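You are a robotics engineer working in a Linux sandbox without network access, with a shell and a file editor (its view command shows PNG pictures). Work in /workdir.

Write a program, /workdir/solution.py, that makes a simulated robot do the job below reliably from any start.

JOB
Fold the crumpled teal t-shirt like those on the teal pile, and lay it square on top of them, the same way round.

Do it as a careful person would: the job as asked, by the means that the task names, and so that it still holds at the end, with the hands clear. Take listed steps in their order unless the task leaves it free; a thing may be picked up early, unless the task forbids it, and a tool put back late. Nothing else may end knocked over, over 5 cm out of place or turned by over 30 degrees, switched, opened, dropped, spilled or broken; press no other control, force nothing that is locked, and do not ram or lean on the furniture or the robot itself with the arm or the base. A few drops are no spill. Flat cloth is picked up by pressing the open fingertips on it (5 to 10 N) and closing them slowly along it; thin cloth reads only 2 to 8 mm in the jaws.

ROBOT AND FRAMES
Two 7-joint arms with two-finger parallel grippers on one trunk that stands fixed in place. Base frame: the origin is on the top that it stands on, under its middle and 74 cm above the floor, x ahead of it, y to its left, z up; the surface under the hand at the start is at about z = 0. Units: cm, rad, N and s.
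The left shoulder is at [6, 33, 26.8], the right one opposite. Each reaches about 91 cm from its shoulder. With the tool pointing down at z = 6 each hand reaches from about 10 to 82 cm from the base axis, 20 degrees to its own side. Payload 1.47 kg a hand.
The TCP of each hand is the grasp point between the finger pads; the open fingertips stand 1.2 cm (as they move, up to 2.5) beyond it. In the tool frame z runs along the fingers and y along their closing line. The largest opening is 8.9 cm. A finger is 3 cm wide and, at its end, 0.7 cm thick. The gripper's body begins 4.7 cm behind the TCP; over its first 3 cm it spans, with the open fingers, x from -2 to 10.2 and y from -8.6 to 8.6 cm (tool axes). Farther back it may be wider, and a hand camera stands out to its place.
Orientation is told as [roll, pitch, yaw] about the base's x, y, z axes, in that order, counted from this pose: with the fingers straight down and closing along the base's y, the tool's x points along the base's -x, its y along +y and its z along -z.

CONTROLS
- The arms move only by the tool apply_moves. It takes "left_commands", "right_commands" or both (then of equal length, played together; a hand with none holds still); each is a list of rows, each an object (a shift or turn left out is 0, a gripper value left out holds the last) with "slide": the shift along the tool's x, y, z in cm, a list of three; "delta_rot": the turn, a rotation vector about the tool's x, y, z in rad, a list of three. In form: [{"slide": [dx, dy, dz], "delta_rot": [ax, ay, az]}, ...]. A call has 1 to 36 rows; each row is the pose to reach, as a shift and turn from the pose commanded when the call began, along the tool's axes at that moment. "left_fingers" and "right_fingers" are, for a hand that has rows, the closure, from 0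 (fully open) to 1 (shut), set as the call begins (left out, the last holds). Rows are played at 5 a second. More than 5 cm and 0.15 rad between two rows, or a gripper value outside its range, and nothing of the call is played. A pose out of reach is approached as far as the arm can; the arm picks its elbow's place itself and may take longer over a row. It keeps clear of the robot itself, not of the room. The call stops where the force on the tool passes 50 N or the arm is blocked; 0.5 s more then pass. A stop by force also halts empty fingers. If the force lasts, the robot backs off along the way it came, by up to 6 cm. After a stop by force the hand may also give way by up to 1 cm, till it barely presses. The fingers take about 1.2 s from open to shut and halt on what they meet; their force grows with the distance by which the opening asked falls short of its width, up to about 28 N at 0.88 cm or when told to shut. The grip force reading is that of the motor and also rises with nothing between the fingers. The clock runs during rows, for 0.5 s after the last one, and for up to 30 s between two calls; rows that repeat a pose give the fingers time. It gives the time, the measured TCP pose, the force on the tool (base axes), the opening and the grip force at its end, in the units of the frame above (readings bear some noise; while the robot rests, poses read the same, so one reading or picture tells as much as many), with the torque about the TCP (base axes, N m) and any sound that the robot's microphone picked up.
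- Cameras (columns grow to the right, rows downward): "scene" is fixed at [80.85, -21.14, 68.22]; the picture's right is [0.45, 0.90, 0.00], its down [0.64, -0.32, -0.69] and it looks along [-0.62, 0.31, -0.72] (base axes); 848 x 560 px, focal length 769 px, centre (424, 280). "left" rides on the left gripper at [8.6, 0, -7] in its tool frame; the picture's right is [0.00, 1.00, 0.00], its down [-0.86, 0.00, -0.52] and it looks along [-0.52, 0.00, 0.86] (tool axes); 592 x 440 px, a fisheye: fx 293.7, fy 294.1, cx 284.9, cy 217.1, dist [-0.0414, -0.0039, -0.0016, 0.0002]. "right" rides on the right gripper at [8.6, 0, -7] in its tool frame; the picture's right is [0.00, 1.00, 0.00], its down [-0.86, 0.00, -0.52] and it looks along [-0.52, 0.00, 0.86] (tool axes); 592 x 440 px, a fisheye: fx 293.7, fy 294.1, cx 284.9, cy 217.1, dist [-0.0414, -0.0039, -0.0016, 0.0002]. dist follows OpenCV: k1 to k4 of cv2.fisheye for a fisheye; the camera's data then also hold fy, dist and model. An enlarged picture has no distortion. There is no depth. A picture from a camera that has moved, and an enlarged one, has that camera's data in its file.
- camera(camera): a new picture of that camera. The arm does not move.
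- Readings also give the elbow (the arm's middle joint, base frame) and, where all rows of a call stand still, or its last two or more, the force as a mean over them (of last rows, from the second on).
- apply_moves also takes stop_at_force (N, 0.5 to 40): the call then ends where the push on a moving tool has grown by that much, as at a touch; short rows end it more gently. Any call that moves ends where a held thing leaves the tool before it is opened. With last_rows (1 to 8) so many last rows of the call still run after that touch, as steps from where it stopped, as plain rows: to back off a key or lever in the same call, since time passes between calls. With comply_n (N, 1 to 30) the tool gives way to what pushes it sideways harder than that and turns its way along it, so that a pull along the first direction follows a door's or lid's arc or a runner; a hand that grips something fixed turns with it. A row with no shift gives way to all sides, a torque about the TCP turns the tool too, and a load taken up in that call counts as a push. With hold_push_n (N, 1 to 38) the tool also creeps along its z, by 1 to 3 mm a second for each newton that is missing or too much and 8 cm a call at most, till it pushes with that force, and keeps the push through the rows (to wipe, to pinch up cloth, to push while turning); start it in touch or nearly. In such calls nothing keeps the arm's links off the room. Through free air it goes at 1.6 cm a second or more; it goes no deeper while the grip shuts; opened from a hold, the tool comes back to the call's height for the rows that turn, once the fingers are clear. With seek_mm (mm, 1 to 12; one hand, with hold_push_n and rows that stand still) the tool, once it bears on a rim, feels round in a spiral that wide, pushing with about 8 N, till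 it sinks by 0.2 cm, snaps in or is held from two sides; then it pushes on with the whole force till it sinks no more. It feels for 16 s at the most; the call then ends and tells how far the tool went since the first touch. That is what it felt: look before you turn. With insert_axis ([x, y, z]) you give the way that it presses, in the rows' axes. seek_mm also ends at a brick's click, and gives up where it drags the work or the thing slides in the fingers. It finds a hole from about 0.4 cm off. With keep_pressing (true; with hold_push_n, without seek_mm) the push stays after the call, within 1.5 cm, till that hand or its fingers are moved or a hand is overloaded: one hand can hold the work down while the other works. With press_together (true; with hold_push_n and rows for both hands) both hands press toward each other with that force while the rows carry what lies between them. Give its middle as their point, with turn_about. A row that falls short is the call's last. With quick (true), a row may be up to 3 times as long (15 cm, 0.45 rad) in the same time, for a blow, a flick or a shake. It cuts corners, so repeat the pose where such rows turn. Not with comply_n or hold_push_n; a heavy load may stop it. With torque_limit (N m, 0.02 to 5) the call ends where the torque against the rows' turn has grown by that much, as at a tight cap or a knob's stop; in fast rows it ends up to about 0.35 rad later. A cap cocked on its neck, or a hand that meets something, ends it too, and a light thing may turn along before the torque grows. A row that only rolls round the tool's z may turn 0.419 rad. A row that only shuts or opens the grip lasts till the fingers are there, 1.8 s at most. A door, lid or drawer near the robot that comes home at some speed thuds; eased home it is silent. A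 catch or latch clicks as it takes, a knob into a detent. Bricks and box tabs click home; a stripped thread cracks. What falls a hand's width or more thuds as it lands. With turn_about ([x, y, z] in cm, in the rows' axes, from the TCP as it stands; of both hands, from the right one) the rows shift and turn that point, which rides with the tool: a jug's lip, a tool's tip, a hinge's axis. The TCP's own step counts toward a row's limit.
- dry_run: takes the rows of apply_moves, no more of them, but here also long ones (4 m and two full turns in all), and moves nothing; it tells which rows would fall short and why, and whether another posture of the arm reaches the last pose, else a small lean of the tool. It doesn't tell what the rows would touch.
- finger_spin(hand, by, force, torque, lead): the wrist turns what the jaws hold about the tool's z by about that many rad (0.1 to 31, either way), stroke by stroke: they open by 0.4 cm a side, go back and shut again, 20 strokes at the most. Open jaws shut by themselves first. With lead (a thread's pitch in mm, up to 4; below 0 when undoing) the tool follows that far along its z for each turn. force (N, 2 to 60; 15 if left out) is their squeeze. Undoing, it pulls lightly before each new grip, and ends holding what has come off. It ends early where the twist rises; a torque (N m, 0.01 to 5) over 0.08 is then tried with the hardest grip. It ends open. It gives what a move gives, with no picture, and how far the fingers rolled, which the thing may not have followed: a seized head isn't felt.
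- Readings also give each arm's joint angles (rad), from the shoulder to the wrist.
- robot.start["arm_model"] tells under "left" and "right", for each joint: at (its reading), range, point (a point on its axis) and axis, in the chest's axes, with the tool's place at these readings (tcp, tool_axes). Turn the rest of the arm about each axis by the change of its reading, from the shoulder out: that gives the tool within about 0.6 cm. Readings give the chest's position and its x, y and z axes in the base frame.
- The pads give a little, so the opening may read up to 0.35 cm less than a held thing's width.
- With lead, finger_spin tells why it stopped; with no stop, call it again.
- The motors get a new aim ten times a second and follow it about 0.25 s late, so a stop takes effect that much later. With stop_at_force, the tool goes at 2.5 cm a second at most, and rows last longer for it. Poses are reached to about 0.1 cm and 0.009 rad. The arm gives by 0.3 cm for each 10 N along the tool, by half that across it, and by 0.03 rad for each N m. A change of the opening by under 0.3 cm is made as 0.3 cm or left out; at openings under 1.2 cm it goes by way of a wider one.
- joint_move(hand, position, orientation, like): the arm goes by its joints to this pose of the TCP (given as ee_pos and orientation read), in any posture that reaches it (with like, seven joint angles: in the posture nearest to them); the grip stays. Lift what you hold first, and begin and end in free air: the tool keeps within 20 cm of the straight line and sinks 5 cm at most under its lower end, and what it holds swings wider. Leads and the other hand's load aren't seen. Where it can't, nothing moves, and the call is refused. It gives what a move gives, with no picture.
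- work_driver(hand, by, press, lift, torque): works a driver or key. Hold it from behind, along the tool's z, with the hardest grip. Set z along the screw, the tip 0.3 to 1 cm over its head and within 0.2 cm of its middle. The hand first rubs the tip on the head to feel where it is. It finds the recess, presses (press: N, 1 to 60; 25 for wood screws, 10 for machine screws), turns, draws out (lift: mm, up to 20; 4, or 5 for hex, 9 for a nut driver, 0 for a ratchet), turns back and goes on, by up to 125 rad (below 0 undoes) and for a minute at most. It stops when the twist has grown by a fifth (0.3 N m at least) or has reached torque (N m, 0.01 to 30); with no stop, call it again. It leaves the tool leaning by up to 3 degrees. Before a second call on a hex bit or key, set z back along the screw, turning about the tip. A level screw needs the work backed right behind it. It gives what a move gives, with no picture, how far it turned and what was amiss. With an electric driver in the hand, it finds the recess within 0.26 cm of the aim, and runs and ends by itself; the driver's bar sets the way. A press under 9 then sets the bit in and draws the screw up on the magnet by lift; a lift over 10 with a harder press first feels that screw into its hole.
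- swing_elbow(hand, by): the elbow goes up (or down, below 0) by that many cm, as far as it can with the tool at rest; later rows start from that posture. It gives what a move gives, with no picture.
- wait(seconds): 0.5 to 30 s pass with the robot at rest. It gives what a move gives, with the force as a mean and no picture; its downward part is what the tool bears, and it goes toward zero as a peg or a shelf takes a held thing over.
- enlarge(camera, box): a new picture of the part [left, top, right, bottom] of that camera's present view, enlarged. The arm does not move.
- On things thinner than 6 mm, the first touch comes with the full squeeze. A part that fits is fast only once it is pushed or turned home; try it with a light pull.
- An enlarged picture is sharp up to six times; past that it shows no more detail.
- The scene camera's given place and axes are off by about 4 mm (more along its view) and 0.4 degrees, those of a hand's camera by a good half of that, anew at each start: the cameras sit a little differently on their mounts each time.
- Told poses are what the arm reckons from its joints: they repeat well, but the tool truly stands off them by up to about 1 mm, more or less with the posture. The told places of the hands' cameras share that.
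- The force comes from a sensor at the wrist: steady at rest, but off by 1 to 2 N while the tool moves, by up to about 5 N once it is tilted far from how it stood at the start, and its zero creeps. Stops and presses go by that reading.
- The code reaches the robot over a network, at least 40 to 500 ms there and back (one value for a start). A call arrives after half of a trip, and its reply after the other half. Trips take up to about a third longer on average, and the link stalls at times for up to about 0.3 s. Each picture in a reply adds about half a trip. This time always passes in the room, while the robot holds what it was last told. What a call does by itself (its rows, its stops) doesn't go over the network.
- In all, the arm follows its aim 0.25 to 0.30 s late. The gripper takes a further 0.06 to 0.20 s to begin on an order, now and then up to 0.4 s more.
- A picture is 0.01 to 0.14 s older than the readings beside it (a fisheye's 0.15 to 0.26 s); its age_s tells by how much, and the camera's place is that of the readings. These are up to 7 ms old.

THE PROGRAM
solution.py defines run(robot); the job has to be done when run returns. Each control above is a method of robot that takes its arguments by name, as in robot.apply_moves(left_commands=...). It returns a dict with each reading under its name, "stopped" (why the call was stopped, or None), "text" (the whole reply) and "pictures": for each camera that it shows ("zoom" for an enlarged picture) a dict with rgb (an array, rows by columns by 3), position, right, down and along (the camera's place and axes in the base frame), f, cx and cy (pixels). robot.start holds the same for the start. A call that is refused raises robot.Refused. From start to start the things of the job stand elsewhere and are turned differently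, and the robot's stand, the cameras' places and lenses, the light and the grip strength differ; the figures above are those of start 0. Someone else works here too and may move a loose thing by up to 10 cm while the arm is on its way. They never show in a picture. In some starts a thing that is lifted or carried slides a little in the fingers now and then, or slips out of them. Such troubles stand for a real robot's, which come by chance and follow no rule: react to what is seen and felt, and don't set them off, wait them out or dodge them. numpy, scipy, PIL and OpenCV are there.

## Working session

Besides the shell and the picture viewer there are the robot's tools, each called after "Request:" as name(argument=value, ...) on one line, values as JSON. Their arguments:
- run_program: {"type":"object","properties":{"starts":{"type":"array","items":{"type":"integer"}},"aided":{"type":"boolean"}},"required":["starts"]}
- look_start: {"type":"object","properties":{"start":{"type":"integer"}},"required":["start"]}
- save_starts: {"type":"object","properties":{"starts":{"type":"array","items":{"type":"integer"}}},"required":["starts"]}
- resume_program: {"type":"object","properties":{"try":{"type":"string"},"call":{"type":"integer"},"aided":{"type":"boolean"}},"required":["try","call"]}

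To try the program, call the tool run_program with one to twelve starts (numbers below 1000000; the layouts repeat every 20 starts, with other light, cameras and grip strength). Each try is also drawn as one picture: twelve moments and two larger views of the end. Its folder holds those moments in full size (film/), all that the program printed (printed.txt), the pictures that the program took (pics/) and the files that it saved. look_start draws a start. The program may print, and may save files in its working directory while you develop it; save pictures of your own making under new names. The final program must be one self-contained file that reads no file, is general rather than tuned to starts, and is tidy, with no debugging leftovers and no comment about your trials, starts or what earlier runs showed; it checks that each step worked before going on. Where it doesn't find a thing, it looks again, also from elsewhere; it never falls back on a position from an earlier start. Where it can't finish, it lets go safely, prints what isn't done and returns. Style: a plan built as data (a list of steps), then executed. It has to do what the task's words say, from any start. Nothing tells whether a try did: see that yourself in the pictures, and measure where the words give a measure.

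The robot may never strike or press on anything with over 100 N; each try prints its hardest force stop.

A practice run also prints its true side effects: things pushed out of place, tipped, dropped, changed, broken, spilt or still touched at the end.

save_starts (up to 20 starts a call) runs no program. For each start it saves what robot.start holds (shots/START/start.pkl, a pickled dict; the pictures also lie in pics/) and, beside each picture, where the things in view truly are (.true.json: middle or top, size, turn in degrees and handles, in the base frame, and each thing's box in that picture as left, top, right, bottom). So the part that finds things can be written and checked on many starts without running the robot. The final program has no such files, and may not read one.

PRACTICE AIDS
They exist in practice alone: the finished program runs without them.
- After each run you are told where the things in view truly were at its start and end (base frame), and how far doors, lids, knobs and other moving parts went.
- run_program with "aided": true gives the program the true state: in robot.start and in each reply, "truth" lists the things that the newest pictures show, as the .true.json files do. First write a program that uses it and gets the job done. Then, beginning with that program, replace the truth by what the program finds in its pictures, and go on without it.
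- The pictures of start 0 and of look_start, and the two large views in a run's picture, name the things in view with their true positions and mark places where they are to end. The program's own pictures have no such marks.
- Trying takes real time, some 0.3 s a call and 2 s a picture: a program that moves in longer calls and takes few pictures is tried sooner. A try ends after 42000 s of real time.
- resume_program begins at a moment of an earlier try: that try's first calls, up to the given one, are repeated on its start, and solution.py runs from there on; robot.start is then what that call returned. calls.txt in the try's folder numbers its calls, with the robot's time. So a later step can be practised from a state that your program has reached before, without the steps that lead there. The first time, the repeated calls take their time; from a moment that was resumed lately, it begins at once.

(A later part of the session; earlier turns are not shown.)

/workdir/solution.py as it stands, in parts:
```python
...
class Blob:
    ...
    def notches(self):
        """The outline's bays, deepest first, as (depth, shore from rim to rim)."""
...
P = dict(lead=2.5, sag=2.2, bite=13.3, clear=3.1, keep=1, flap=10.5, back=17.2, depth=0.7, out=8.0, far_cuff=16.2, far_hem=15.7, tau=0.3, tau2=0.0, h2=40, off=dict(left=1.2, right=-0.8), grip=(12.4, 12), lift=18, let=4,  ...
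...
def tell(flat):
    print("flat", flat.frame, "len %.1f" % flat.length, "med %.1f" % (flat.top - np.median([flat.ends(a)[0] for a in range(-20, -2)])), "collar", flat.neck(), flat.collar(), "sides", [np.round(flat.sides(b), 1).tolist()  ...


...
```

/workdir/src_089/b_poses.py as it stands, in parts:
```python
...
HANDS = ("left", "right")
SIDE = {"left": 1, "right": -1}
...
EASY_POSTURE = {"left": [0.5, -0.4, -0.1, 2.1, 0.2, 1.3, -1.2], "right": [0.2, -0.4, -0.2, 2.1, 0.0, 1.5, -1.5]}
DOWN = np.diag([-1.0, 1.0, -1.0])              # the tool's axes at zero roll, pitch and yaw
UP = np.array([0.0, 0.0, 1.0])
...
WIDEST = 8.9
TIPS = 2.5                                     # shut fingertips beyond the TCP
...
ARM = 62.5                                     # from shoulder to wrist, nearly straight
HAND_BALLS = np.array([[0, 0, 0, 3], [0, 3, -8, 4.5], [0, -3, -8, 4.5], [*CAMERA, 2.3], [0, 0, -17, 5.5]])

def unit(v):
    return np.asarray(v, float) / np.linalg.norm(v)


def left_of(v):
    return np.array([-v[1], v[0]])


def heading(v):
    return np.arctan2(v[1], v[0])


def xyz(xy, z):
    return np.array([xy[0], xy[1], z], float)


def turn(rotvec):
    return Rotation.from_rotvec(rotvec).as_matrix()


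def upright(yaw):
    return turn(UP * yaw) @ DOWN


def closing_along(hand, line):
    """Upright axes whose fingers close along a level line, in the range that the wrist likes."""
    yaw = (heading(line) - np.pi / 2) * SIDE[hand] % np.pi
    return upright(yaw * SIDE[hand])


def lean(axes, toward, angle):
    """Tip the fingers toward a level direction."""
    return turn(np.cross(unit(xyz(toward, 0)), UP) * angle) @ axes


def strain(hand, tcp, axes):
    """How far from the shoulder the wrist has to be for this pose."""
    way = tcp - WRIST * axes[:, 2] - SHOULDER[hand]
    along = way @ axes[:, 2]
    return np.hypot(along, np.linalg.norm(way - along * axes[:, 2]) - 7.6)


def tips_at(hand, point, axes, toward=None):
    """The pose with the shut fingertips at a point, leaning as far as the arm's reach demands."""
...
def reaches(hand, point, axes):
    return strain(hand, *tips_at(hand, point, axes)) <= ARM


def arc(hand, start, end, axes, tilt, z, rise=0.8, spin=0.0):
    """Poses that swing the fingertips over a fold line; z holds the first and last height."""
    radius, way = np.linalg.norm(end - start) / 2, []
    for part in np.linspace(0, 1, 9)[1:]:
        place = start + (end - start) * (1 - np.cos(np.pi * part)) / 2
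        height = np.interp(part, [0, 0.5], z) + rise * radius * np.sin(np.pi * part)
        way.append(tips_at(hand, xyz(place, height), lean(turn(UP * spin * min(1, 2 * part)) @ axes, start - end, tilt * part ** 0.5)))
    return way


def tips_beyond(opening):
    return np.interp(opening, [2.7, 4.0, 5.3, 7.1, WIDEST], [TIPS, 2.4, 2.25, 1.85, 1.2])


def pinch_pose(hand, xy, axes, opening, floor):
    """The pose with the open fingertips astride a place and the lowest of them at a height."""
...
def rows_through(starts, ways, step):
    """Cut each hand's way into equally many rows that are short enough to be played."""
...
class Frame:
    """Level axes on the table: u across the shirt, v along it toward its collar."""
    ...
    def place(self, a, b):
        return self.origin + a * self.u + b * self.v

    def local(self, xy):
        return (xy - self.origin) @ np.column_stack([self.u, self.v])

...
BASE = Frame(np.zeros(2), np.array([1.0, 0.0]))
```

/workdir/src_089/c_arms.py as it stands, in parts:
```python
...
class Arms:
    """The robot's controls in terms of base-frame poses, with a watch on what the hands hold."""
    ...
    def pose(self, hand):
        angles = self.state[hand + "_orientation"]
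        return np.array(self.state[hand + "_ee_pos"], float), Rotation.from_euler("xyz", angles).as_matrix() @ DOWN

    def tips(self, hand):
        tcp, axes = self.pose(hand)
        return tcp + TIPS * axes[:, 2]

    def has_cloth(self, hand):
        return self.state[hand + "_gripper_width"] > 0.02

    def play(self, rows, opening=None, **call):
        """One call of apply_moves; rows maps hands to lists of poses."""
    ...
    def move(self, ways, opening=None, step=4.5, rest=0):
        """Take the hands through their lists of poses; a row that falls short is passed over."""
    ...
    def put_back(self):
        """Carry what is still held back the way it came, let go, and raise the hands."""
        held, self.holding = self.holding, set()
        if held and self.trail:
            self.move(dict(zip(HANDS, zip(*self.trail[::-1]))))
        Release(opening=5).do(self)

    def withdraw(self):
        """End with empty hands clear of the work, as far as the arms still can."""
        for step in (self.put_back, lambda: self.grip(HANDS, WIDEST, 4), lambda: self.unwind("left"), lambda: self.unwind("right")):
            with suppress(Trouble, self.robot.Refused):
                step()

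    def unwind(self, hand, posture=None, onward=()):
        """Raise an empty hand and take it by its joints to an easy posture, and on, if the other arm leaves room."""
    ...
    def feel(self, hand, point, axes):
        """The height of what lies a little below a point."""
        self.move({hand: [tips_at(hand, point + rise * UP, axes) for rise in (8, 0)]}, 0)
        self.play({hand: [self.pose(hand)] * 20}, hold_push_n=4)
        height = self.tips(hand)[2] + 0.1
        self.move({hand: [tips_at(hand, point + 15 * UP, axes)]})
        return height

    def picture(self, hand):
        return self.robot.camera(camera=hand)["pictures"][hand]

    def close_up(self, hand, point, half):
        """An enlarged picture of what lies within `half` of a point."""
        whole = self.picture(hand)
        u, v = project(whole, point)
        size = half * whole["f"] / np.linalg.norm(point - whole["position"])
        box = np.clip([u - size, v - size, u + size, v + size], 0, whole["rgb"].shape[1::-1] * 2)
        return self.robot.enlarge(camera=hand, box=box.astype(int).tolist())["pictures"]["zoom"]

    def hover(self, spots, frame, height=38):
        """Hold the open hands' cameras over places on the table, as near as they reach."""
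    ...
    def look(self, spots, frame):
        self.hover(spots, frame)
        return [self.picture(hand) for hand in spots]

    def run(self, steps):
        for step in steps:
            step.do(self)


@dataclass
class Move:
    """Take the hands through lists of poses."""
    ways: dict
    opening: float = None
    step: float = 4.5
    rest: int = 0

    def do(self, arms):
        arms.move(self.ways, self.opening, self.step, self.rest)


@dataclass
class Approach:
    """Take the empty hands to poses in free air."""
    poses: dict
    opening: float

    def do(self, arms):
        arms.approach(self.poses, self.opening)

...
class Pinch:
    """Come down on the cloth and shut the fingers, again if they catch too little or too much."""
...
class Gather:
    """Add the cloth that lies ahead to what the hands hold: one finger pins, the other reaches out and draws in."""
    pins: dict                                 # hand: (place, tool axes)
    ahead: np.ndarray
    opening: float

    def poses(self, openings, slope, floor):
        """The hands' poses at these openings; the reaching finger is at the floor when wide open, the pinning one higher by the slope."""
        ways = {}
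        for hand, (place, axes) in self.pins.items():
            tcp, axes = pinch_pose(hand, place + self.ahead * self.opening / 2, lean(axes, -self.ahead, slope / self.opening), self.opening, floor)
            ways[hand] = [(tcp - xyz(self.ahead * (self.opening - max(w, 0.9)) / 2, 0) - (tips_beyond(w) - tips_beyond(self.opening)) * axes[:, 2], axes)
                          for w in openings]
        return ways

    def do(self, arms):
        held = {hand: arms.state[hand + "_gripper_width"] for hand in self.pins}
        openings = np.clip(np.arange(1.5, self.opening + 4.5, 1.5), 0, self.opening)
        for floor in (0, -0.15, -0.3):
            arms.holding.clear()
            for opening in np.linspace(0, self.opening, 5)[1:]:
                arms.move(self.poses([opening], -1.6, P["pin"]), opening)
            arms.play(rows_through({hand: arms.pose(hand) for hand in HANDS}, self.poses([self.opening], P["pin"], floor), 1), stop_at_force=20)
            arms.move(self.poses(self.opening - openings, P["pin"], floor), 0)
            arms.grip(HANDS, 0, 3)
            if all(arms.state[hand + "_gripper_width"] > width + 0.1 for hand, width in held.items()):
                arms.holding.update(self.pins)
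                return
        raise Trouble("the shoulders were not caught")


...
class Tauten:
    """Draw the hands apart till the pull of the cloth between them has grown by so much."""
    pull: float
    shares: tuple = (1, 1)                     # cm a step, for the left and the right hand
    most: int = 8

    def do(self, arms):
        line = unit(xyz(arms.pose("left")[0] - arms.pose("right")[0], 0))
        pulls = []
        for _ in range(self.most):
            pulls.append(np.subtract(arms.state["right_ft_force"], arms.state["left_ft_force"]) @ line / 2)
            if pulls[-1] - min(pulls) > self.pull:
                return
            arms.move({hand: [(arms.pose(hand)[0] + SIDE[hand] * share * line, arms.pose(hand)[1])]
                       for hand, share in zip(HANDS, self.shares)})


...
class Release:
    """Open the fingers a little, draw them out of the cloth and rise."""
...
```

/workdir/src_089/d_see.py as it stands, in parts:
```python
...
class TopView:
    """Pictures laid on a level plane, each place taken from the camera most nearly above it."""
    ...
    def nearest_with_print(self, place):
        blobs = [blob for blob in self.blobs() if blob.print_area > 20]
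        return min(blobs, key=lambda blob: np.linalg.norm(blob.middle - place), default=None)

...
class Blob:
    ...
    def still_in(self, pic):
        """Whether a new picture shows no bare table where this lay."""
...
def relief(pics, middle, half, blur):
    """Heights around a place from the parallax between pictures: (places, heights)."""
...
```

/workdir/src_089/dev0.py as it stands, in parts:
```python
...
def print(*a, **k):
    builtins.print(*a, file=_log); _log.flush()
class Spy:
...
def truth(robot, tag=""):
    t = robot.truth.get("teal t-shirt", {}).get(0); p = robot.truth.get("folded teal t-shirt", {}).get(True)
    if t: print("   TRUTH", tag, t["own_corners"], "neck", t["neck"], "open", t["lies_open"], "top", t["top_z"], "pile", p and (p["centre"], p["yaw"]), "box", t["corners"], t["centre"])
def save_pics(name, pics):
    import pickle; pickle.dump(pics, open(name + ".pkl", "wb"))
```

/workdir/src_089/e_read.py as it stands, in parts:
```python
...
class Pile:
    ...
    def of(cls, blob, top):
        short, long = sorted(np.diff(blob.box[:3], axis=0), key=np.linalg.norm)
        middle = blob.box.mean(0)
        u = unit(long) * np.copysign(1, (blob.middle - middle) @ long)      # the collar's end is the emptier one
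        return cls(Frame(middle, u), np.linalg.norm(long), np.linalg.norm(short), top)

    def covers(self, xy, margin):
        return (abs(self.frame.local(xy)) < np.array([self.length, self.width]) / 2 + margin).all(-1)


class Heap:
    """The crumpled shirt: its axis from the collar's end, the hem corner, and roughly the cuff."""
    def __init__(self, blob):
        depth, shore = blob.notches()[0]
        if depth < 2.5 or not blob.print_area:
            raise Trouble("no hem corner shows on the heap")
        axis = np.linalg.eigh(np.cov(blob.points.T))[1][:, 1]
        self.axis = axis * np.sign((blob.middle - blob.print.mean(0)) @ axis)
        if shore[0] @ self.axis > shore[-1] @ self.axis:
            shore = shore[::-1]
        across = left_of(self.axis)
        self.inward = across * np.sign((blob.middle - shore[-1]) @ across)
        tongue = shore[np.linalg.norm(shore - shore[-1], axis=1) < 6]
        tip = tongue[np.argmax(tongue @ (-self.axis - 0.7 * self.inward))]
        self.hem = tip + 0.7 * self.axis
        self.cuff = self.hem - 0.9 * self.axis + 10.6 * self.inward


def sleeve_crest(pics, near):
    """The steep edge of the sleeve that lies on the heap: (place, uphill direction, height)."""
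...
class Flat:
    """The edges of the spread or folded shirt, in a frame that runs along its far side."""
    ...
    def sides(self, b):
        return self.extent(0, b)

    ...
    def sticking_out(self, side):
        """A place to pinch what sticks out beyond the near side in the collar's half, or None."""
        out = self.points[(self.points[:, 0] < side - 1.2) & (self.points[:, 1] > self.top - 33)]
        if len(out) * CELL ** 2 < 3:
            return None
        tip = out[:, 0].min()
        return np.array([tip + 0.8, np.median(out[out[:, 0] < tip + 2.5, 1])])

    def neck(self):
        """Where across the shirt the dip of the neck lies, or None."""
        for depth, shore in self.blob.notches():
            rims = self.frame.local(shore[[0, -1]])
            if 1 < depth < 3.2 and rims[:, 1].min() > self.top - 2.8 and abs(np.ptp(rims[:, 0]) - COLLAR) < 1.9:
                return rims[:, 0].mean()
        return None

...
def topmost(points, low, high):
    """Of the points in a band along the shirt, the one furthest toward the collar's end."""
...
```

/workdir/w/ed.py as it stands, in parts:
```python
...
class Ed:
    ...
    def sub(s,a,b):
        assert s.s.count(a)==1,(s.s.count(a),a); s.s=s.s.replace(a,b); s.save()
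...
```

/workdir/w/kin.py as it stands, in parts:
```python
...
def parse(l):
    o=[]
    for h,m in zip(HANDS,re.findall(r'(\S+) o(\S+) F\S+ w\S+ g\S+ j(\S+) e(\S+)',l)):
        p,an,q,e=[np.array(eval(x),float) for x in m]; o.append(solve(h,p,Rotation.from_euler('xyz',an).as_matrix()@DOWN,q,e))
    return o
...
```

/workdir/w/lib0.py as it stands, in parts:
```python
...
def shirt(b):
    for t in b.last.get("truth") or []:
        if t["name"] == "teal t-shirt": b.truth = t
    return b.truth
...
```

View /workdir/runs/010_start17/film.png

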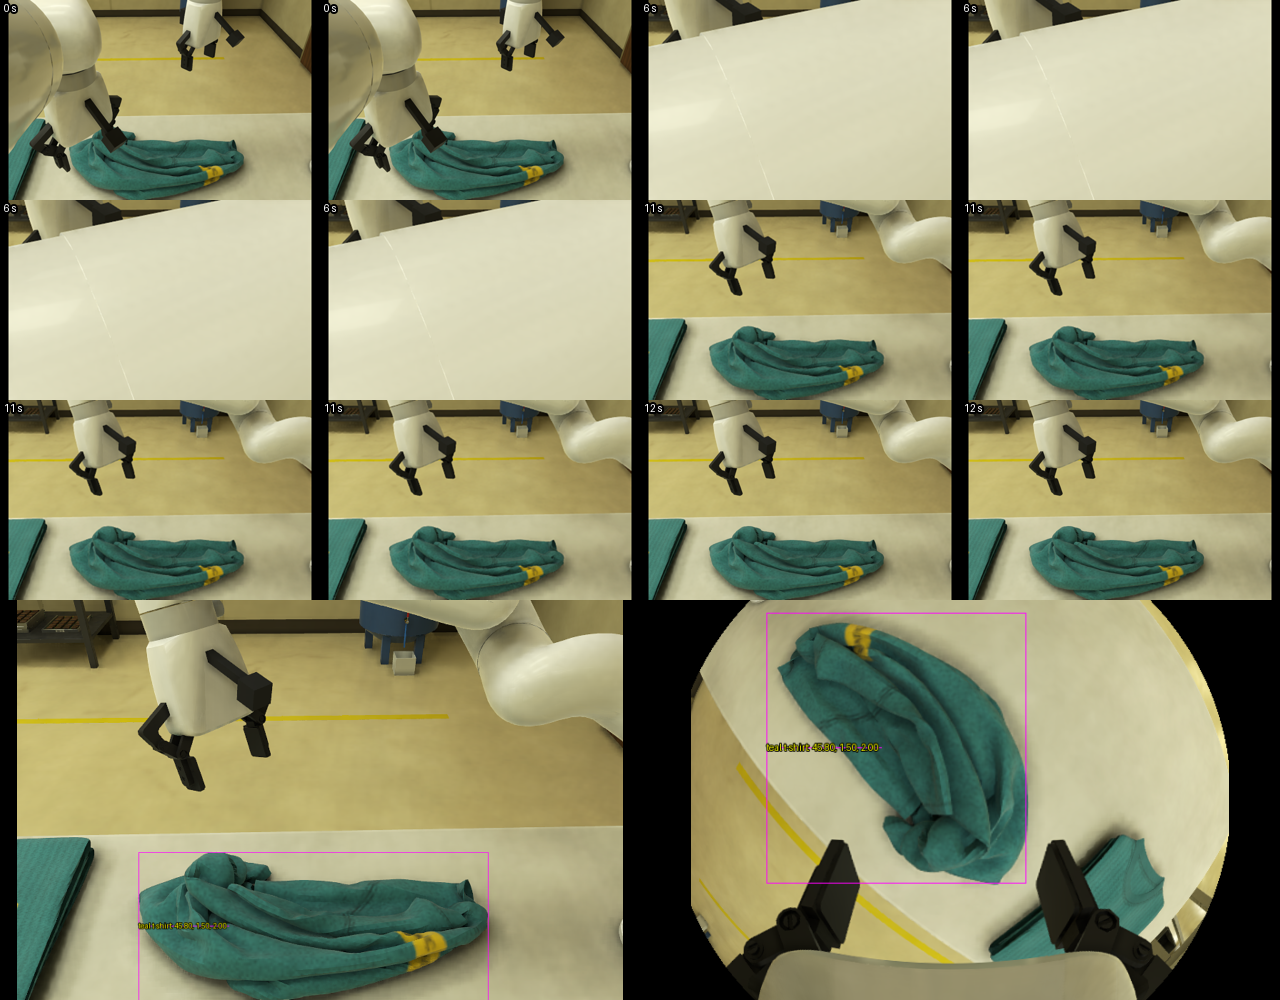

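```bash
cd /workdir && cat > src/a_head.py <<'E'
"""Fold the crumpled teal t-shirt and lay it square on the teal pile.

The shirt is hung up by a cuff and the hem corner below it, and laid face down beside the pile.
Both sides are folded in and the hem is folded up. The hands then gather the shoulders in beside
the hem, lift the packet and swing it onto the pile, where it lands face up. Last, the shoulders
are drawn square. Lengths are in cm, in the base frame.
"""
from contextlib import suppress
from dataclasses import dataclass

import cv2
import numpy as np
from scipy.ndimage import map_coordinates
from scipy.spatial.transform import Rotation


class Trouble(Exception):
    """A step did not work."""


class OutOfReach(Trouble):
    """An arm fell short of a pose."""


class Flaw(Trouble):
    """A step worked, but not neatly."""


E
cat > src/f_job.py <<'E'
# ------------------------------------------------------------------ the job
SEARCH = [((45, 34), (45, -14)), ((65, 35), (60, -10)),       # pairs of places that the two hands look at
          ((30, 55), (30, -45)), ((55, 60), (55, -45))]
SHIRT_LENGTH = 67
SIDE_LENGTH = 54.3                             # from a cuff to the hem corner below it, held taut
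COLLAR_DOWN = [(60, 0.23), (50, 0.23), (38, 0.23), (24, 0.23)]    # the stations of the first descent
HEM_DOWN = [(23, 0.08), (22, -0.08), (14, -0.04), (2.5, 0)]
FAR_CREASE = 16.2                              # across the bench
HALF_GRIP = 11.7                               # from the packet's middle line to each hand
HEM_SHORT = 10.2                               # from the folded-up hem to the collar's tips
LET_GO = 24.5                                  # from the pile's fold to where the hands leave the packet
LABEL_AT = -1.6                                # from the pile's middle to where the print belongs


class Job:
    """What is known of the pile and the shirt."""

    def __init__(self, robot):
        self.arms = Arms(robot)
        self.attempt = 0                       # at the present stage
        self.pile = None
        self.height = None                     # of the pile, as felt
        self.bench = None                      # the frame of the place where the folding is done
        self.blob = None                       # the shirt as last seen, and its shape at each stage:
        self.heap = self.flat = self.packet = None
        self.twist = None                      # of the hand that holds the cuff
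        self.ends = None                       # where on the bench the hands lay the shirt down
        self.crease = None                     # of the far side at the shoulder, across the bench
        self.width = None                      # between the creases

    def see_pile(self, pile, height=None):
        """Measure the pile from two places above it."""
        for _ in range(3):
            frame = Frame(pile.frame.origin, pile.frame.u * np.sign(pile.frame.u[0]))
            pics = [self.arms.look({"left": frame.place(a, 4)}, frame)[0] for a in (-5, 5)]
            top = height or np.median(relief(pics, frame.origin, 7, 1.5)[1])
            view = TopView(pics, top - 0.5)
            blob = view.nearest_with_print(frame.origin)
            if blob:
                pile = Pile.of(blob, top)
                pile.label = view.label(pile.frame.origin, (self.pile or pile).frame.u)
                if blob.whole:
                    save_pics("pile%03d" % self.arms.robot.n, pics)  # dev
                    return pile
        raise Trouble("the pile could not be measured")

    def see_shirt(self, middle, half):
        """Look down on both ends of the shirt; look further afield if it isn't wholly in view."""
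        frame, pics = self.bench, []
        for attempt in range(len(SEARCH) + 2):
            apart = (half + 5 * (attempt % 3)) * frame.v
            pics += self.arms.look({hand: middle + SIDE[hand] * apart for hand in HANDS}, frame)
            blobs = TopView(pics, 0.6).blobs(self.pile)
            if blobs and blobs[0].whole:
                self.blob = blobs[0]
                save_pics("look%03d" % self.arms.robot.n, pics)  # dev
                return self.blob
            middle = blobs[0].middle if blobs else np.mean(SEARCH[attempt % len(SEARCH)], 0)
        raise Trouble("the shirt was not found")

    def see_flat(self):
        middle = self.flat.frame.place(-15, -33) if self.flat else self.bench.place(-2, -33)
        self.flat = Flat(self.see_shirt(middle, 23), self.bench)
        tell(self.flat)  # dev
        return self.flat


# ------------------------------------------------------------------ finding things
def find_things(job):
    """Find the pile and the heap; the pile is the squarer one, and shows its whole print."""
    pics = []
    for hand in HANDS:
        job.arms.unwind(hand)
    for spots in SEARCH:
        pics += job.arms.look(dict(zip(HANDS, np.array(spots, float))), BASE)
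        blobs = sorted(TopView(pics, 2).blobs(), key=lambda blob: -blob.print_area * blob.fill)
        if len(blobs) > 1 and blobs[0].print_area > 40:
            job.pile = job.see_pile(Pile.of(blobs[0], 2))
            job.blob = max(blobs[1:], key=lambda blob: blob.area)
            return
    raise Trouble("the pile and the shirt were not both found")


def choose_bench(job):
    """The folding is done in front of the robot, with the shirt's collar beside the pile."""
    pile = job.pile
    a, b = pile.frame.local(BASE.origin)
    job.bench = Frame(pile.frame.place(min(a + 43.5, pile.length / 2 - 12), min(b + 26, -pile.width / 2 - 5.5)),
                      pile.frame.u)
    print("pile", pile.frame, pile.length, pile.width, pile.top, "bench", job.bench)  # dev
    if job.bench.place(0, -SHIRT_LENGTH)[0] < 25:
        raise Trouble("there is no room to spread the shirt between the pile and the robot")


def feel_pile(job):
    frame = job.pile.frame
    job.height = job.arms.feel("left", xyz(frame.place(-8, 0), job.pile.top + 1.8), frame.axes("left"))
    print("felt", job.height)  # dev


# ------------------------------------------------------------------ from the heap to a spread shirt
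def take_cuff(job):
    """Find the sleeve's edge on top of the heap from three close-ups, pinch it and draw it aside."""
    arms, bench = job.arms, job.bench
    heap = job.heap = Heap(job.see_shirt(job.blob.middle, 12))
    pics = []
    for a, b in ((5, 0), (0, 2), (-5, 0)):
        spots = {"left": heap.cuff + a * bench.u + b * bench.v}
        arms.hover(spots if pics else {**spots, "right": heap.hem - 30 * bench.v}, bench, 26)
        pics.append(arms.close_up("left", xyz(heap.cuff, 5), 9))
    if not job.blob.still_in(arms.picture("left")):
        raise Trouble("the shirt has been moved")
    crest, uphill, height = sleeve_crest(pics, heap.cuff)
    print("cuff", heap.cuff, crest, height, "hem", heap.hem)  # dev
    axes = closing_along("left", unit(uphill + 1.7 * heap.inward))
    return [Pinch({"left": (crest + 0.3 * uphill, axes)}, 4.0, height - 0.7,
                  deeper=0.5, thinnest=0.13, thickest=0.38, shirt=job.blob),
            Move({"left": [tips_at("left", xyz(crest, height + 6), axes),
                           tips_at("left", xyz(crest - 16 * bench.u + 4 * bench.v, 17.5), axes)]})]


def take_hem(job):
    return [Pinch({"right": (job.heap.hem, closing_along("right", job.heap.inward))}, 4.4, 0.3)]


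def holding_up(hand, bench, a, b, height, twist=0):
    """The pose of a hand that holds the shirt up; high up it leans toward the other one."""
    axes = lean(turn(UP * twist) @ bench.axes(hand), -SIDE[hand] * bench.v, np.clip((height - 35) / 45, 0, 0.7))
    return tips_at(hand, xyz(bench.place(a, b), height), axes)


def spreading(job):
    """The hands' ways that lift the cuff till the collar swings free, and only then spread the side."""
    stations = {"left": [(-6, -12, 62, job.twist), (-6, -6, 62, job.twist), (-10, 7, 61, job.twist)],
                "right": [(6, -28, 20), (-6, -42, 35), (-10, -45.5, 68)]}
    return {hand: [holding_up(hand, job.bench, *station) for station in stations[hand]] for hand in HANDS}


def hang(job):
    arms, bench, job.twist = job.arms, job.bench, -1.3
    first = {"left": xyz(bench.place(-8, -12), 32), "right": xyz(arms.tips("right")[:2] - 4 * bench.v, 8)}
    ways = {hand: [tips_at(hand, first[hand], arms.pose(hand)[1])] + way for hand, way in spreading(job).items()}
    return [Move(ways, rest=2), Tauten(0.55)]


def check_hang(job):
    print("span", job.arms.span())  # dev
    if abs(job.arms.span() - SIDE_LENGTH) > 7:
        raise Trouble("the shirt does not hang by one side")


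def hang_again(job):
    """After a bad lay-out, lift the shirt once more with the cuff twisted further."""
    if not job.attempt:
        return []
    job.twist = -1.7
    first = {"left": (0, -10, 38), "right": (4, -50, 18)}
    return [Move({hand: [holding_up(hand, job.bench, *first[hand])] + way for hand, way in spreading(job).items()}, rest=2)]


def descent(bench, ends, stations, nearest, twist=0):
    """Ways that roll the hanging shirt out on the table till the hands are at their ends.

    Each station is the left hand's height and a skew. With a skew, the collar's end comes down
    first and hangs in under its hand. The left hand's twist holds the shoulder open till it lies.
    """
    ways = {hand: [] for hand in HANDS}
    for left, skew in stations:
        way = np.array([np.cos(skew), -np.sin(skew)])
        heights = left, max(left + (ends["right"] - ends["left"]) @ way, 2.5)
        twists = twist * np.interp(left, [14, 24], [0, 1]), 0
        for hand, height, limit, turned in zip(HANDS, heights, nearest, twists):
            a, b = ends[hand] - 1.05 * height * way
            ways[hand].append(holding_up(hand, bench, max(a, limit), b, height, turned))
    return ways


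def side_at_far_edge(span):
    """Where on the bench the cuff and the hem corner lie, so far apart, when the shirt is spread."""
    return {"left": np.array([32.3, -10.8]), "right": np.array([24.3, -10.8 - np.sqrt(span ** 2 - 8 ** 2)])}


def lay_out(job):
    """Lay the shirt down away from the robot, with a pull that keeps the hem flat, and raise the side that is held."""
    bench, job.ends = job.bench, side_at_far_edge(SIDE_LENGTH + 1.4)
    nearest = bench.local(BASE.origin)[0] + np.array([23, 16])
    collar = descent(bench, side_at_far_edge(SIDE_LENGTH - 0.5), COLLAR_DOWN, nearest, job.twist)
    hem = descent(bench, job.ends, HEM_DOWN, nearest, job.twist)
    return [Move({hand: collar[hand][:1] for hand in HANDS}, rest=2),
            Move({hand: collar[hand][1:] + hem[hand] for hand in HANDS}),
            Move({hand: way[:4] for hand, way in over_far_side(job, FAR_CREASE, 0).items()}, step=3, rest=1)]


def over_far_side(job, crease, tilt):
    """The hands' arcs over the far side's crease, which lies so far across the bench at the shoulder."""
    bench, creases = job.bench, {"left": crease, "right": FAR_CREASE}
    return {hand: arc(hand, bench.place(a, b), bench.place(2 * creases[hand] - a, b), bench.axes(hand), tilt, (2, 2))
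            for hand, (a, b) in job.ends.items()}


def find_crease(job):
    """Place the far side's crease by the collar's near tip, and check that its far tip lies open."""
    pics = [job.arms.picture("left")]
    save_pics("mid%03d" % job.arms.robot.n, pics)  # dev
    view = TopView(pics, 0.6, shut=True)
    places = job.bench.local(view.xy)
    view.teal &= (((-16, -15) < places) & (places < (13, 10))).all(-1)
    blobs = view.blobs(job.pile)
    if not blobs:
        raise Trouble("the collar does not show")
    outline = job.bench.local(blobs[0].outline)
    near, far = topmost(outline, -16, -2), topmost(outline, 3, 10)
    job.crease = np.clip(21.9 + near @ (0.7, 0.5), 12, 18.5)
    print("collar at", near, far, job.crease)  # dev
    if near[1] - far[1] > 2.5:
        raise Flaw("a shoulder lies folded over")


# ------------------------------------------------------------------ from the spread shirt to a strip
def fold_far_side(job):
    ways = over_far_side(job, job.crease, 0.35)
    return [Move({hand: way[4:] for hand, way in ways.items()}, step=3), Release()]


def see_spread(job):
    job.flat = None
    job.see_flat()


def take_far_side(job):
    """Pinch the far side's crease at both ends and lift the shirt by it; curls fall out as it hangs."""
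    flat, frame = job.flat, job.flat.frame
    hem, shoulder = flat.ends(-2)
    along = {"left": shoulder - 2, "right": max(hem + (7 if job.attempt else 3), flat.ends(-13)[0] + 1)}
    spots = {hand: (frame.place(-1.2, b), lean(frame.axes(hand), -frame.u, 0.15)) for hand, b in along.items()}
    job.ends = {"left": np.array([13, along["left"] - flat.top]),
                "right": np.array([13, along["right"] - flat.top + 1.5])}
    return [Pinch(spots, 4.4, 0.0, thinnest=0.3, inward=-frame.u, shirt=flat.blob),
            Move(descent(job.bench, job.ends, [(10, 0), (33, 0), (40, 0)], (-21, -21)), rest=4),
            Tauten(0.55, step=0.5)]


def lay_again(job):
    bench, ends = job.bench, job.ends
    ends["right"] = ends["left"] - (0, job.arms.span() - 0.5)
    down = descent(bench, ends, [(38, 0), (32, 0), (22, 0), (12, 0)], (-21, -21))
    for hand in HANDS:
        down[hand].append(tips_at(hand, xyz(bench.place(*ends[hand]), 1.5), lean(bench.axes(hand), -bench.u, 0.5)))
    return [Move(down), Release()]


def check_face_down(job):
    see_spread(job)
    flat = job.flat
    if not 56 < flat.length < 74 or flat.blob.print_area > 10 or np.ptp(flat.sides(flat.top - 35)) < 32:
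        raise Trouble("the shirt does not lie spread out face down")


def check_laid(job):
    check_face_down(job)
    if job.flat.top - np.median([job.flat.ends(a)[0] for a in range(-30, -2)]) < SHIRT_LENGTH - 0.6:
        raise Flaw("the hem is curled")


def fold_near_side(job):
    """Pinch the near shoulder and hem corner, and fold that side over so that the collar is in the middle."""
    flat, frame = job.flat, job.flat.frame
    collar, corner = flat.collar(), flat.sides(flat.end + 4)[0]
    job.width = np.clip(-2 * collar, job.pile.width - 1, job.pile.width + 0.7)
    places = {"left": (collar - 21, flat.ends(collar - 21)[1] - 2.5),
              "right": (corner + 1.2, flat.ends(corner + 2)[0] + 2.5)}
    creases = {"left": -job.width - 1.2, "right": -job.width + 0.8}
    print("near", places, "width", job.width)  # dev
    spots, over = {}, {}
    for hand, (a, b) in places.items():
        axes, taut = frame.axes(hand), b + 0.7 * SIDE[hand]
        spots[hand] = frame.place(a, b), lean(axes, frame.u, 0.1)
        over[hand] = arc(hand, frame.place(a, taut), frame.place(2 * creases[hand] - a, taut), axes, 0.4, (0.8, 1.5), 0.7)
    return [Pinch(spots, 4.4, 0.1, shirt=flat.blob), Move(over, step=2.5), Release()]


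def check_strip(job):
    flat = job.see_flat()
    if abs(np.ptp(flat.sides(flat.end + 10)) - job.width) > 6:
        raise Trouble("the sides are not folded in")


def fold_sleeve(job):
    """Turn in what the near sleeve sticks out beyond the side."""
    flat, frame = job.flat, job.flat.frame
    cuff = flat.sticking_out(-job.width)
    print("cuff", cuff, "side", -job.width)  # dev
    if cuff is None:
        return []
    start, end, axes = frame.place(*cuff), frame.place(flat.collar() + 3.5, flat.top - 17), frame.axes("left")
    return [Pinch({"left": (start, lean(axes, frame.u, 0.1))}, 4.0, 0.1, shirt=flat.blob),
            Move({"left": arc("left", start, end, axes, 0.4, (1, 2.5), 0.6)}, step=3),
            Release(("left",))]


def check_sleeve(job):
    check_strip(job)
    flat = job.flat
    if flat.sticking_out(min(-job.width, flat.sides(flat.top - 35)[0]) - 0.5) is not None:
        raise Flaw("a sleeve sticks out")


# ------------------------------------------------------------------ from the strip to a packet
def astride(hand, forward, tilt):
    """Tool axes for holding an edge that lies square to a level direction, leaning that way."""
    return lean(upright(heading(forward) + np.pi / 2 + (0.2 if hand == "right" else 0)), forward, tilt)


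def bring_hem_nearer(job):
    """Make a pleat across the strip, so that the left hand reaches the hem; folding that up pulls it out again."""
    flat, frame = job.flat, job.flat.frame
    carry, at_hem = 9, astride("left", frame.v, 0.1)
    while carry < 24 and strain("left", xyz(frame.place(2 - job.width, flat.end + carry - 1), TIPS), at_hem) > ARM:
        carry += 1
    print("carry", carry); job.carry = carry  # dev
    spots, above, over, b = {}, {}, {}, flat.end + min(19, 26 - carry / 2)
    for hand, side in zip(HANDS, flat.sides(b)):
        start, axes = frame.place(side + 1.2 * SIDE[hand], b), frame.axes(hand)
        spots[hand] = start, lean(axes, SIDE[hand] * frame.u, 0.1)
        above[hand] = tips_at(hand, xyz(start + SIDE[hand] * (4 * frame.v - 2 * frame.u), 18), axes)
        over[hand] = arc(hand, start, start + carry * frame.v, axes, 0, (1, 2.5))
    return [Approach(above, 4.4), Pinch(spots, 4.4, 0.0, shirt=flat.blob), Move(over, step=3), Release()]


def see_pile_again(job):
    job.pile = job.see_pile(job.pile, job.height - 0.2)


def shoulder_places(flat):
    """For each hand, where across and along the strip its shoulder seam is to be held."""
    centre = np.mean([flat.sides(flat.top - b) for b in (9, 14, 19)])
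    across = {hand: centre - SIDE[hand] * HALF_GRIP for hand in HANDS}
    return {hand: (a, flat.ends(a)[1]) for hand, a in across.items()}


def fold_up_hem(job):
    """Pinch the strip's hem corners and carry them to just short of its shoulders."""
    flat, frame = job.flat, job.flat.frame
    spots, over = {}, {}
    for (hand, (across, _)), side in zip(shoulder_places(flat).items(), flat.sides(flat.end + 4)):
        a, axes = side + 2 * SIDE[hand], astride(hand, frame.v, 0)
        start, end = frame.place(a, flat.ends(a)[0] + 0.4), frame.place(across, flat.top - HEM_SHORT)
        spots[hand] = start, lean(axes, frame.v, 0.1)
        swing = arc(hand, start, end, axes, 0.65 if hand == "left" else 0.1, (1, 4), 30 / np.linalg.norm(end - start))
        over[hand] = swing[:-1] + [tips_at(hand, xyz(end, z), axes) for z in (3.5, 1.3)]
    above = {"left": tips_at("left", xyz(spots["left"][0] + 35 * frame.v, 22), frame.axes("left")),
             "right": tips_at("right", xyz(spots["right"][0], 22), frame.axes("right"))}
    return [Unwind("left", REACHING_ACROSS), Unwind("right"), Approach(above, 4.4),
            Pinch(spots, 3.6, 0.0, thinnest=0.13, inward=0.5 * frame.v, shirt=flat.blob),
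            Move(over, step=3.5, rest=1)]


def gather_shoulders(job):
    flat, v = job.flat, job.flat.frame.v
    seams, hem = shoulder_places(flat), flat.top - HEM_SHORT
    pins = {hand: (flat.frame.place(a, hem), astride(hand, v, 0)) for hand, (a, _) in seams.items()}
    print("seams", seams, "hem", hem)  # dev
    return [Gather(pins, v, min(max(b for _, b in seams.values()) - hem + 0.8, WIDEST))]


# ------------------------------------------------------------------ onto the pile
def lift_packet(job):
    """Lift the packet and turn it to hang face forward over the pile."""
    u, v = job.pile.frame.u, job.flat.frame.v
    middle = job.flat.frame.place(np.mean([a for a, _ in shoulder_places(job.flat).values()]), job.flat.top - HEM_SHORT)
    above = job.pile.frame.place(0, -3)
    stations = [(middle - 2 * v, 10, v, 0),    # the place between the hands, its height, the way they face, their lean
                (middle - 8 * v, 24, v, 0),
                (middle - 10 * v + 3 * u, 35, unit(3 * v + u), 0),
                ((middle + above) / 2 + 2 * u, 37, unit(v + 3 * u), 0),
                (above, 37, u, 0.2)]
    return [Move({hand: [tips_at(hand, xyz(centre + side * HALF_GRIP * left_of(forward), z), astride(hand, forward, tilt))
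                         for centre, z, forward, tilt in stations] for hand, side in SIDE.items()})]


def over_pile(job, path):
    """The hands' ways through (distance short of the pile's fold, height above its top, forward lean).

    Where the right hand falls short, the left one leads by a little.
    """
    frame = Frame(job.pile.frame.place(job.pile.length / 2, 0), job.pile.frame.u)
    ways = {hand: [] for hand in HANDS}
    for short, height, tilt in path:
        lag, z = 0, job.height - 0.2 + height
        axes = {hand: astride(hand, frame.u, tilt) for hand in HANDS}
        while lag < 30 and not reaches("right", xyz(frame.place(-short - lag, -HALF_GRIP), z), axes["right"]):
            lag += 0.25
        for hand, behind in zip(HANDS, (max(lag - 2.5, 0), lag)):
            ways[hand].append(tips_at(hand, xyz(frame.place(-short - behind, SIDE[hand] * HALF_GRIP), z), axes[hand]))
    return ways


def lay_down_packet(job):
    """Swing the packet's fold out over the pile's far end, and draw it back as it is laid down."""
    u, throw = job.pile.frame.u, [(9.5, 0), (0, 0), (0, 4.5), (0, 9)]
    swing = {hand: [(tcp - xyz(short * u, sink + 2.2 * axes[2, 2]), axes) for short, sink in throw]
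             for hand, [(tcp, axes)] in over_pile(job, [(-1, 30, 0.4)]).items()}
    down = [(LET_GO - 17, 16.5, 0.3), (LET_GO - 10, 11, 0.3), (LET_GO - 4, 6.5, 0.35), (LET_GO, 3, 0.35)]
    return [Move({hand: way[:1] for hand, way in swing.items()}, rest=8),
            Move({hand: way[1:] for hand, way in swing.items()}, step=4.8, rest=1),
            Move(over_pile(job, down), step=3)]


def tip_collar_back(job):
    """Let go, and pass the fingers low over the shoulders, to tip back a collar that has stayed on the chest."""
    frame = job.pile.frame
    path = [(-6.7, 11.7, 4.2, 0.2), (-6.7, 10.5, 3.6, 0.15), (-10.5, 10.5, 3.2, 0.05), (-14, 10.5, 2.6, 0), (-15, 10.5, 9, 0)]
    return [Release(opening=5, rise=False),
            Move({hand: [tips_at(hand, xyz(frame.place(a, b * side), job.height + z), astride(hand, frame.u, tilt))
                         for a, b, z, tilt in path] for hand, side in SIDE.items()}, step=2)]


def see_packet(job):
    job.arms.move({"right": [(xyz(job.bench.place(-5, -20), 30), astride("right", job.pile.frame.u, 0))]})
    job.packet = job.see_pile(job.pile)
    tell_packet(job)  # dev


def follow_pile(job):
    """The pile's collar still shows beyond the packet's, and tells how far the pile was dragged along."""
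    frame = job.pile.frame
    dragged = -job.pile.length / 2 - frame.local(job.packet.outline_at(job.pile.top - 0.5))[:, 0].min()
    print("dragged %.1f" % dragged)  # dev
    if dragged > 0.6:
        frame.origin = frame.place(-dragged, 0)


def draw_shoulders(job):
    """Take the shoulders alone and draw them back till the print is in its place; the fold rolls up to the pile's end."""
    frame, u, label = job.pile.frame, job.pile.frame.u, job.packet.label
    clear_of_hem = job.pile.length / 2 - LET_GO - 3.1
    aside = np.clip(frame.local(label.origin)[1] / 2, -1.5, 1.5)
    spots, ways = {}, {}
    for hand, side in SIDE.items():
        level = frame.local(label.place(0, side * HALF_GRIP))[0]
        bite = min(level - 13.3, clear_of_hem)
        start = frame.place(bite, aside + side * (HALF_GRIP - 0.2))
        end = frame.place(bite - level + LABEL_AT, 0.2 + side * HALF_GRIP)
        spots[hand] = start - 2.4 * u, astride(hand, u, 0.15)
        path = [(start, 4, 0.15)] + [(end + 0.022 * z ** 2 * u, z, 0.3) for z in np.linspace(18, 4, 4)]
        ways[hand] = [tips_at(hand, xyz(place, job.height + z), astride(hand, u, tilt)) for place, z, tilt in path]
    return [Approach({hand: tips_at(hand, xyz(place, 22), axes) for hand, (place, axes) in spots.items()}, 4.8),
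            Pinch(spots, 4.8, job.height + 0.42, deeper=0.05, inward=2 * u, rake=True),
            Move(ways, step=2),
            Release(opening=5.5)]


def check_square(job):
    see_packet(job)
    frame, label = job.pile.frame, job.packet.label
    if (abs(frame.local(label.origin) - (LABEL_AT, 0)) > 2).any() or abs(label.u @ frame.v) > 0.12:
        raise Flaw("the shirt does not lie square on the pile")


# ------------------------------------------------------------------ the plan
@dataclass
class Stage:
    """A part of the job. Its functions look, check, or return the steps that the arms take next."""
    name: str
    parts: list
    look_again: object = None                  # before a new attempt that follows a mishap
    attempts: int = 3

    def do(self, job):
        for job.attempt in range(self.attempts):
            try:
                for part in self.parts:
                    print("==", part.__name__)  # dev
                    for step in part(job) or []:
                        step.do(job.arms)
                return
            except Flaw as flaw:
                print(f"{self.name}: {flaw}")
            except Trouble as trouble:
                if job.attempt == self.attempts - 1:
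                    raise
                print(f"{self.name}: {trouble}")
                job.arms.put_back()
                if self.look_again:
                    self.look_again(job)


PLAN = [
    Stage("find the pile and the shirt", [find_things]),
    Stage("choose a place to fold", [choose_bench, feel_pile], attempts=1),
    Stage("hang the shirt up by one side", [take_cuff, take_hem, hang, check_hang]),
    Stage("lay it out face down", [hang_again, lay_out, find_crease]),
    Stage("fold the far side in", [fold_far_side, see_spread], attempts=1),
    Stage("hang it smooth", [take_far_side, lay_again, check_laid], see_spread, attempts=2),
    Stage("fold the near side in", [fold_near_side, check_strip], check_face_down),
    Stage("turn the sleeve in", [fold_sleeve, check_sleeve], check_strip),
    Stage("bring the hem within reach", [bring_hem_nearer, check_strip], check_strip),
    Stage("fold the hem up", [see_pile_again, fold_up_hem], check_strip),
    Stage("lay the shirt on the pile",
          [gather_shoulders, lift_packet, lay_down_packet, tip_collar_back, see_packet, follow_pile], attempts=1),
    Stage("draw it square", [draw_shoulders, check_square], see_packet, attempts=2),
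]


def run(robot):
    job = Job(robot)
    for done, stage in enumerate(PLAN):
        try:
            stage.do(job)
        except (Trouble, robot.Refused) as trouble:
            print(f"Gave up: {trouble}. Not done: " + "; ".join(stage.name for stage in PLAN[done:]) + ".")
            job.arms.withdraw()
            return
    print("end ")  # dev
E
grep -n "Peek\|peek" runs/089_start300/log.txt | head -2; sed -n '/== lay_down_packet/,/== tip_collar/p' runs/089_start300/log.txt | cut -c1-60; for r in runs/089_*; do sed -n '/== lay_down_packet/,/== tip_collar/p' $r/log.txt | grep -o "^#[0-9]*" | tr -d '#' | while read n; do sed -n "${n}p" $r/calls.txt; done | awk '{printf "%s ", $2} END {print ""}'; done
```

```text
== lay_down_packet
#126 t=222 apply 55.5,56.3,37.7 o-0.40,0.00,1.57 F-0.4,-1.5,
#127 t=224 apply 65.1,56.4,29.0 o-0.41,-0.00,1.57 F-0.8,-1.2
#129 t=228 apply 39.6,56.4,8.7 o-0.35,0.00,1.57 F0.1,-0.9,0.
== tip_collar_back
222.5 224.0 228.5 
236.4 238.2 242.4 
238.2 239.9 244.0 
209.4 211.8 215.4 
231.2 232.8 237.0 
202.0 203.6 206.9 
229.1 230.8 235.0 
193.4 194.8 198.0 
199.2 201.4 204.7 
201.9 203.4 206.7 
201.8 204.0 207.2 
247.8 249.7 253.8 
```

```bash
cd /workdir/w && cat > x.py <<'E'
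from ed import Ed
f=Ed('f_job.py')
f.sub("for centre, z, forward, tilt in stations] for hand, side in SIDE.items()})]","for centre, z, forward, tilt in stations] for hand, side in SIDE.items()}, rest=3)]")
f.sub("""                pile.label = view.label(pile.frame.origin, (self.pile or pile).frame.u)
""","""                pile.label, pile.pics = view.label(pile.frame.origin, (self.pile or pile).frame.u), pics
""")
c=Ed('c_arms.py')
c.sub("""    def has_cloth(self, hand):""","""    def span(self):
        return np.linalg.norm(self.tips("left") - self.tips("right"))

    def has_cloth(self, hand):""")
c.sub("""
    def run(self, steps):
        for step in steps:
            step.do(self)

""","""

# ------------------------------------------------------------------ steps""")
c.sub("""    ways: dict
    opening: float = None
    step: float = 4.5
    rest: int = 0

    def do(self, arms):
        arms.move(self.ways, self.opening, self.step, self.rest)
""",'''    ways: dict
    step: float = 4.5                          # the longest row
    rest: int = 0                              # rows at the last pose

    def do(self, arms):
        arms.move(self.ways, step=self.step, rest=self.rest)


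@dataclass
class Unwind:
    """Take an empty hand by its joints to an easy posture."""
    hand: str
    posture: list = None

    def do(self, arms):
        arms.unwind(self.hand, self.posture)
''')
c.sub('''        """The hands' poses at these openings; the reaching finger is at the floor when wide open, the pinning one higher by the slope."""
        ways = {}
        for hand, (place, axes) in self.pins.items():
            tcp, axes = pinch_pose(hand, place + self.ahead * self.opening / 2, lean(axes, -self.ahead, slope / self.opening), self.opening, floor)
            ways[hand] = [(tcp - xyz(self.ahead * (self.opening - max(w, 0.9)) / 2, 0) - (tips_beyond(w) - tips_beyond(self.opening)) * axes[:, 2], axes)
                          for w in openings]
        return ways
''','''        """The hands' poses that keep the pinning finger in place at these openings.

        When they are wide open, the lower finger is at the floor, and the pinning one is the higher by the slope.
        """
        ways, wide = {hand: [] for hand in self.pins}, self.opening
        for hand, (place, axes) in self.pins.items():
            tcp, axes = pinch_pose(hand, place + self.ahead * wide / 2, lean(axes, -self.ahead, slope / wide), wide, floor)
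            for opening in openings:
                back, longer = (wide - max(opening, 0.9)) / 2, tips_beyond(opening) - tips_beyond(wide)
                ways[hand].append((tcp - xyz(back * self.ahead, 0) - longer * axes[:, 2], axes))
        return ways
''')
c.sub('''                arms.move(self.poses([opening], -1.6, P["pin"]), opening)
            arms.play(rows_through({hand: arms.pose(hand) for hand in HANDS}, self.poses([self.opening], P["pin"], floor), 1), stop_at_force=20)
            arms.move(self.poses(self.opening - openings, P["pin"], floor), 0)
''','''                arms.move(self.poses([opening], -1.6, self.thickness), opening)
            down = self.poses([self.opening], self.thickness, floor)
            arms.play(rows_through({hand: arms.pose(hand) for hand in HANDS}, down, 1), stop_at_force=20)
            arms.move(self.poses(self.opening - openings, self.thickness, floor), 0)
''')
c.sub("""    ahead: np.ndarray
    opening: float
""","""    ahead: np.ndarray
    opening: float
    thickness: float = 0.9                     # of the cloth under the pinning finger
""")
c.sub("""    shares: tuple = (1, 1)                     # cm a step, for the left and the right hand
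""","""    step: float = 1                            # of each hand
""")
c.sub("""            arms.move({hand: [(arms.pose(hand)[0] + SIDE[hand] * share * line, arms.pose(hand)[1])]
                       for hand, share in zip(HANDS, self.shares)})
""","""            arms.move({hand: [(arms.pose(hand)[0] + SIDE[hand] * self.step * line, arms.pose(hand)[1])] for hand in HANDS})
""")
b=Ed('b_poses.py')
b.sub("DOWN = np.diag","REACHING_ACROSS = [-0.4, -0.3, -0.2, 2.0, 0.0, 1.4, -2.0]      # the left arm's posture for work on the right\nDOWN = np.diag")
b.sub("def arc(hand, start, end, axes, tilt, z, rise=0.8, spin=0.0):","def arc(hand, start, end, axes, tilt, z, rise=0.8):")
b.sub("lean(turn(UP * spin * min(1, 2 * part)) @ axes, start - end","lean(axes, start - end")
b.sub("[0, 0, -17, 5.5]])","[0, 0, -17, 5.5]])   # x, y, z, radius")
e=Ed('e_read.py')
e.sub("""    def covers(self, xy, margin):""",'''    def outline_at(self, z):
        """Its outline, taken to lie at another height."""
        blob = TopView(self.pics, z).nearest_with_print(self.frame.origin)
        if not blob:
            raise Trouble("the pile does not show")
        return blob.outline

    def covers(self, xy, margin):''')
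e.sub("depth, shore = blob.notches()[0]\n","depth, shore = next(iter(blob.notches()), (0, None))\n")
E
python3 x.py; cd ..; cat > mk.sh <<'E'
cd /workdir
if [ "$1" = final ]; then cat src/[a-z]_*.py | grep -v '# dev$' > solution.py; else cat src/[a-z]_*.py src/dev0.py w/v.py w/e.py > solution.py; fi
python3 -m pyflakes solution.py 2>/dev/null; python3 -c "import ast;ast.parse(open('solution.py').read())"
E
cat > w/v.py <<'E'
def vary():
    pass
E
cat > w/e.py <<'E'
_print = print
def print(*a):
    if len(a) == 1 and ": " in str(a[0]): builtins.print(a[0][:150]); _print("SAY", *a)
    else: _print(*a)
def tell(flat):
    print("flat", flat.frame, "len %.1f" % flat.length, "med %.1f" % (flat.top - np.median([flat.ends(a)[0] for a in range(-20, -2)])), "collar", flat.neck(), flat.collar(), "sides", [np.round(flat.sides(b), 1).tolist() for b in np.arange(-6, flat.end, -9)])
def tell_packet(job):
    lab = job.packet.label
    print("label", job.pile.frame.local(lab.origin) - job.pile.frame.local(job.pile.label.origin), "%.1f" % np.degrees(heading(lab.u) - heading(job.pile.frame.u)), "abs", job.pile.frame.local(lab.origin))
    truth(job.arms.robot, "packet")
real_run = run
def run(robot):
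    np.set_printoptions(precision=2, suppress=True, legacy="1.25")
    vary(); real_run(Spy(robot))
E
sh mk.sh final; wc solution.py; awk 'length>125' solution.py | wc -l; grep -n -B3 -A3 "steps$" solution.py | head -20; python3 -m pyflakes --version
```

```text
 1238  7146 57827 solution.py
7
320-        return [self.picture(hand) for hand in spots]
321-
322-
323:# ------------------------------------------------------------------ steps
324-@dataclass
325-class Move:
326-    """Take the hands through lists of poses."""
python3.13: No module named pyflakes
```

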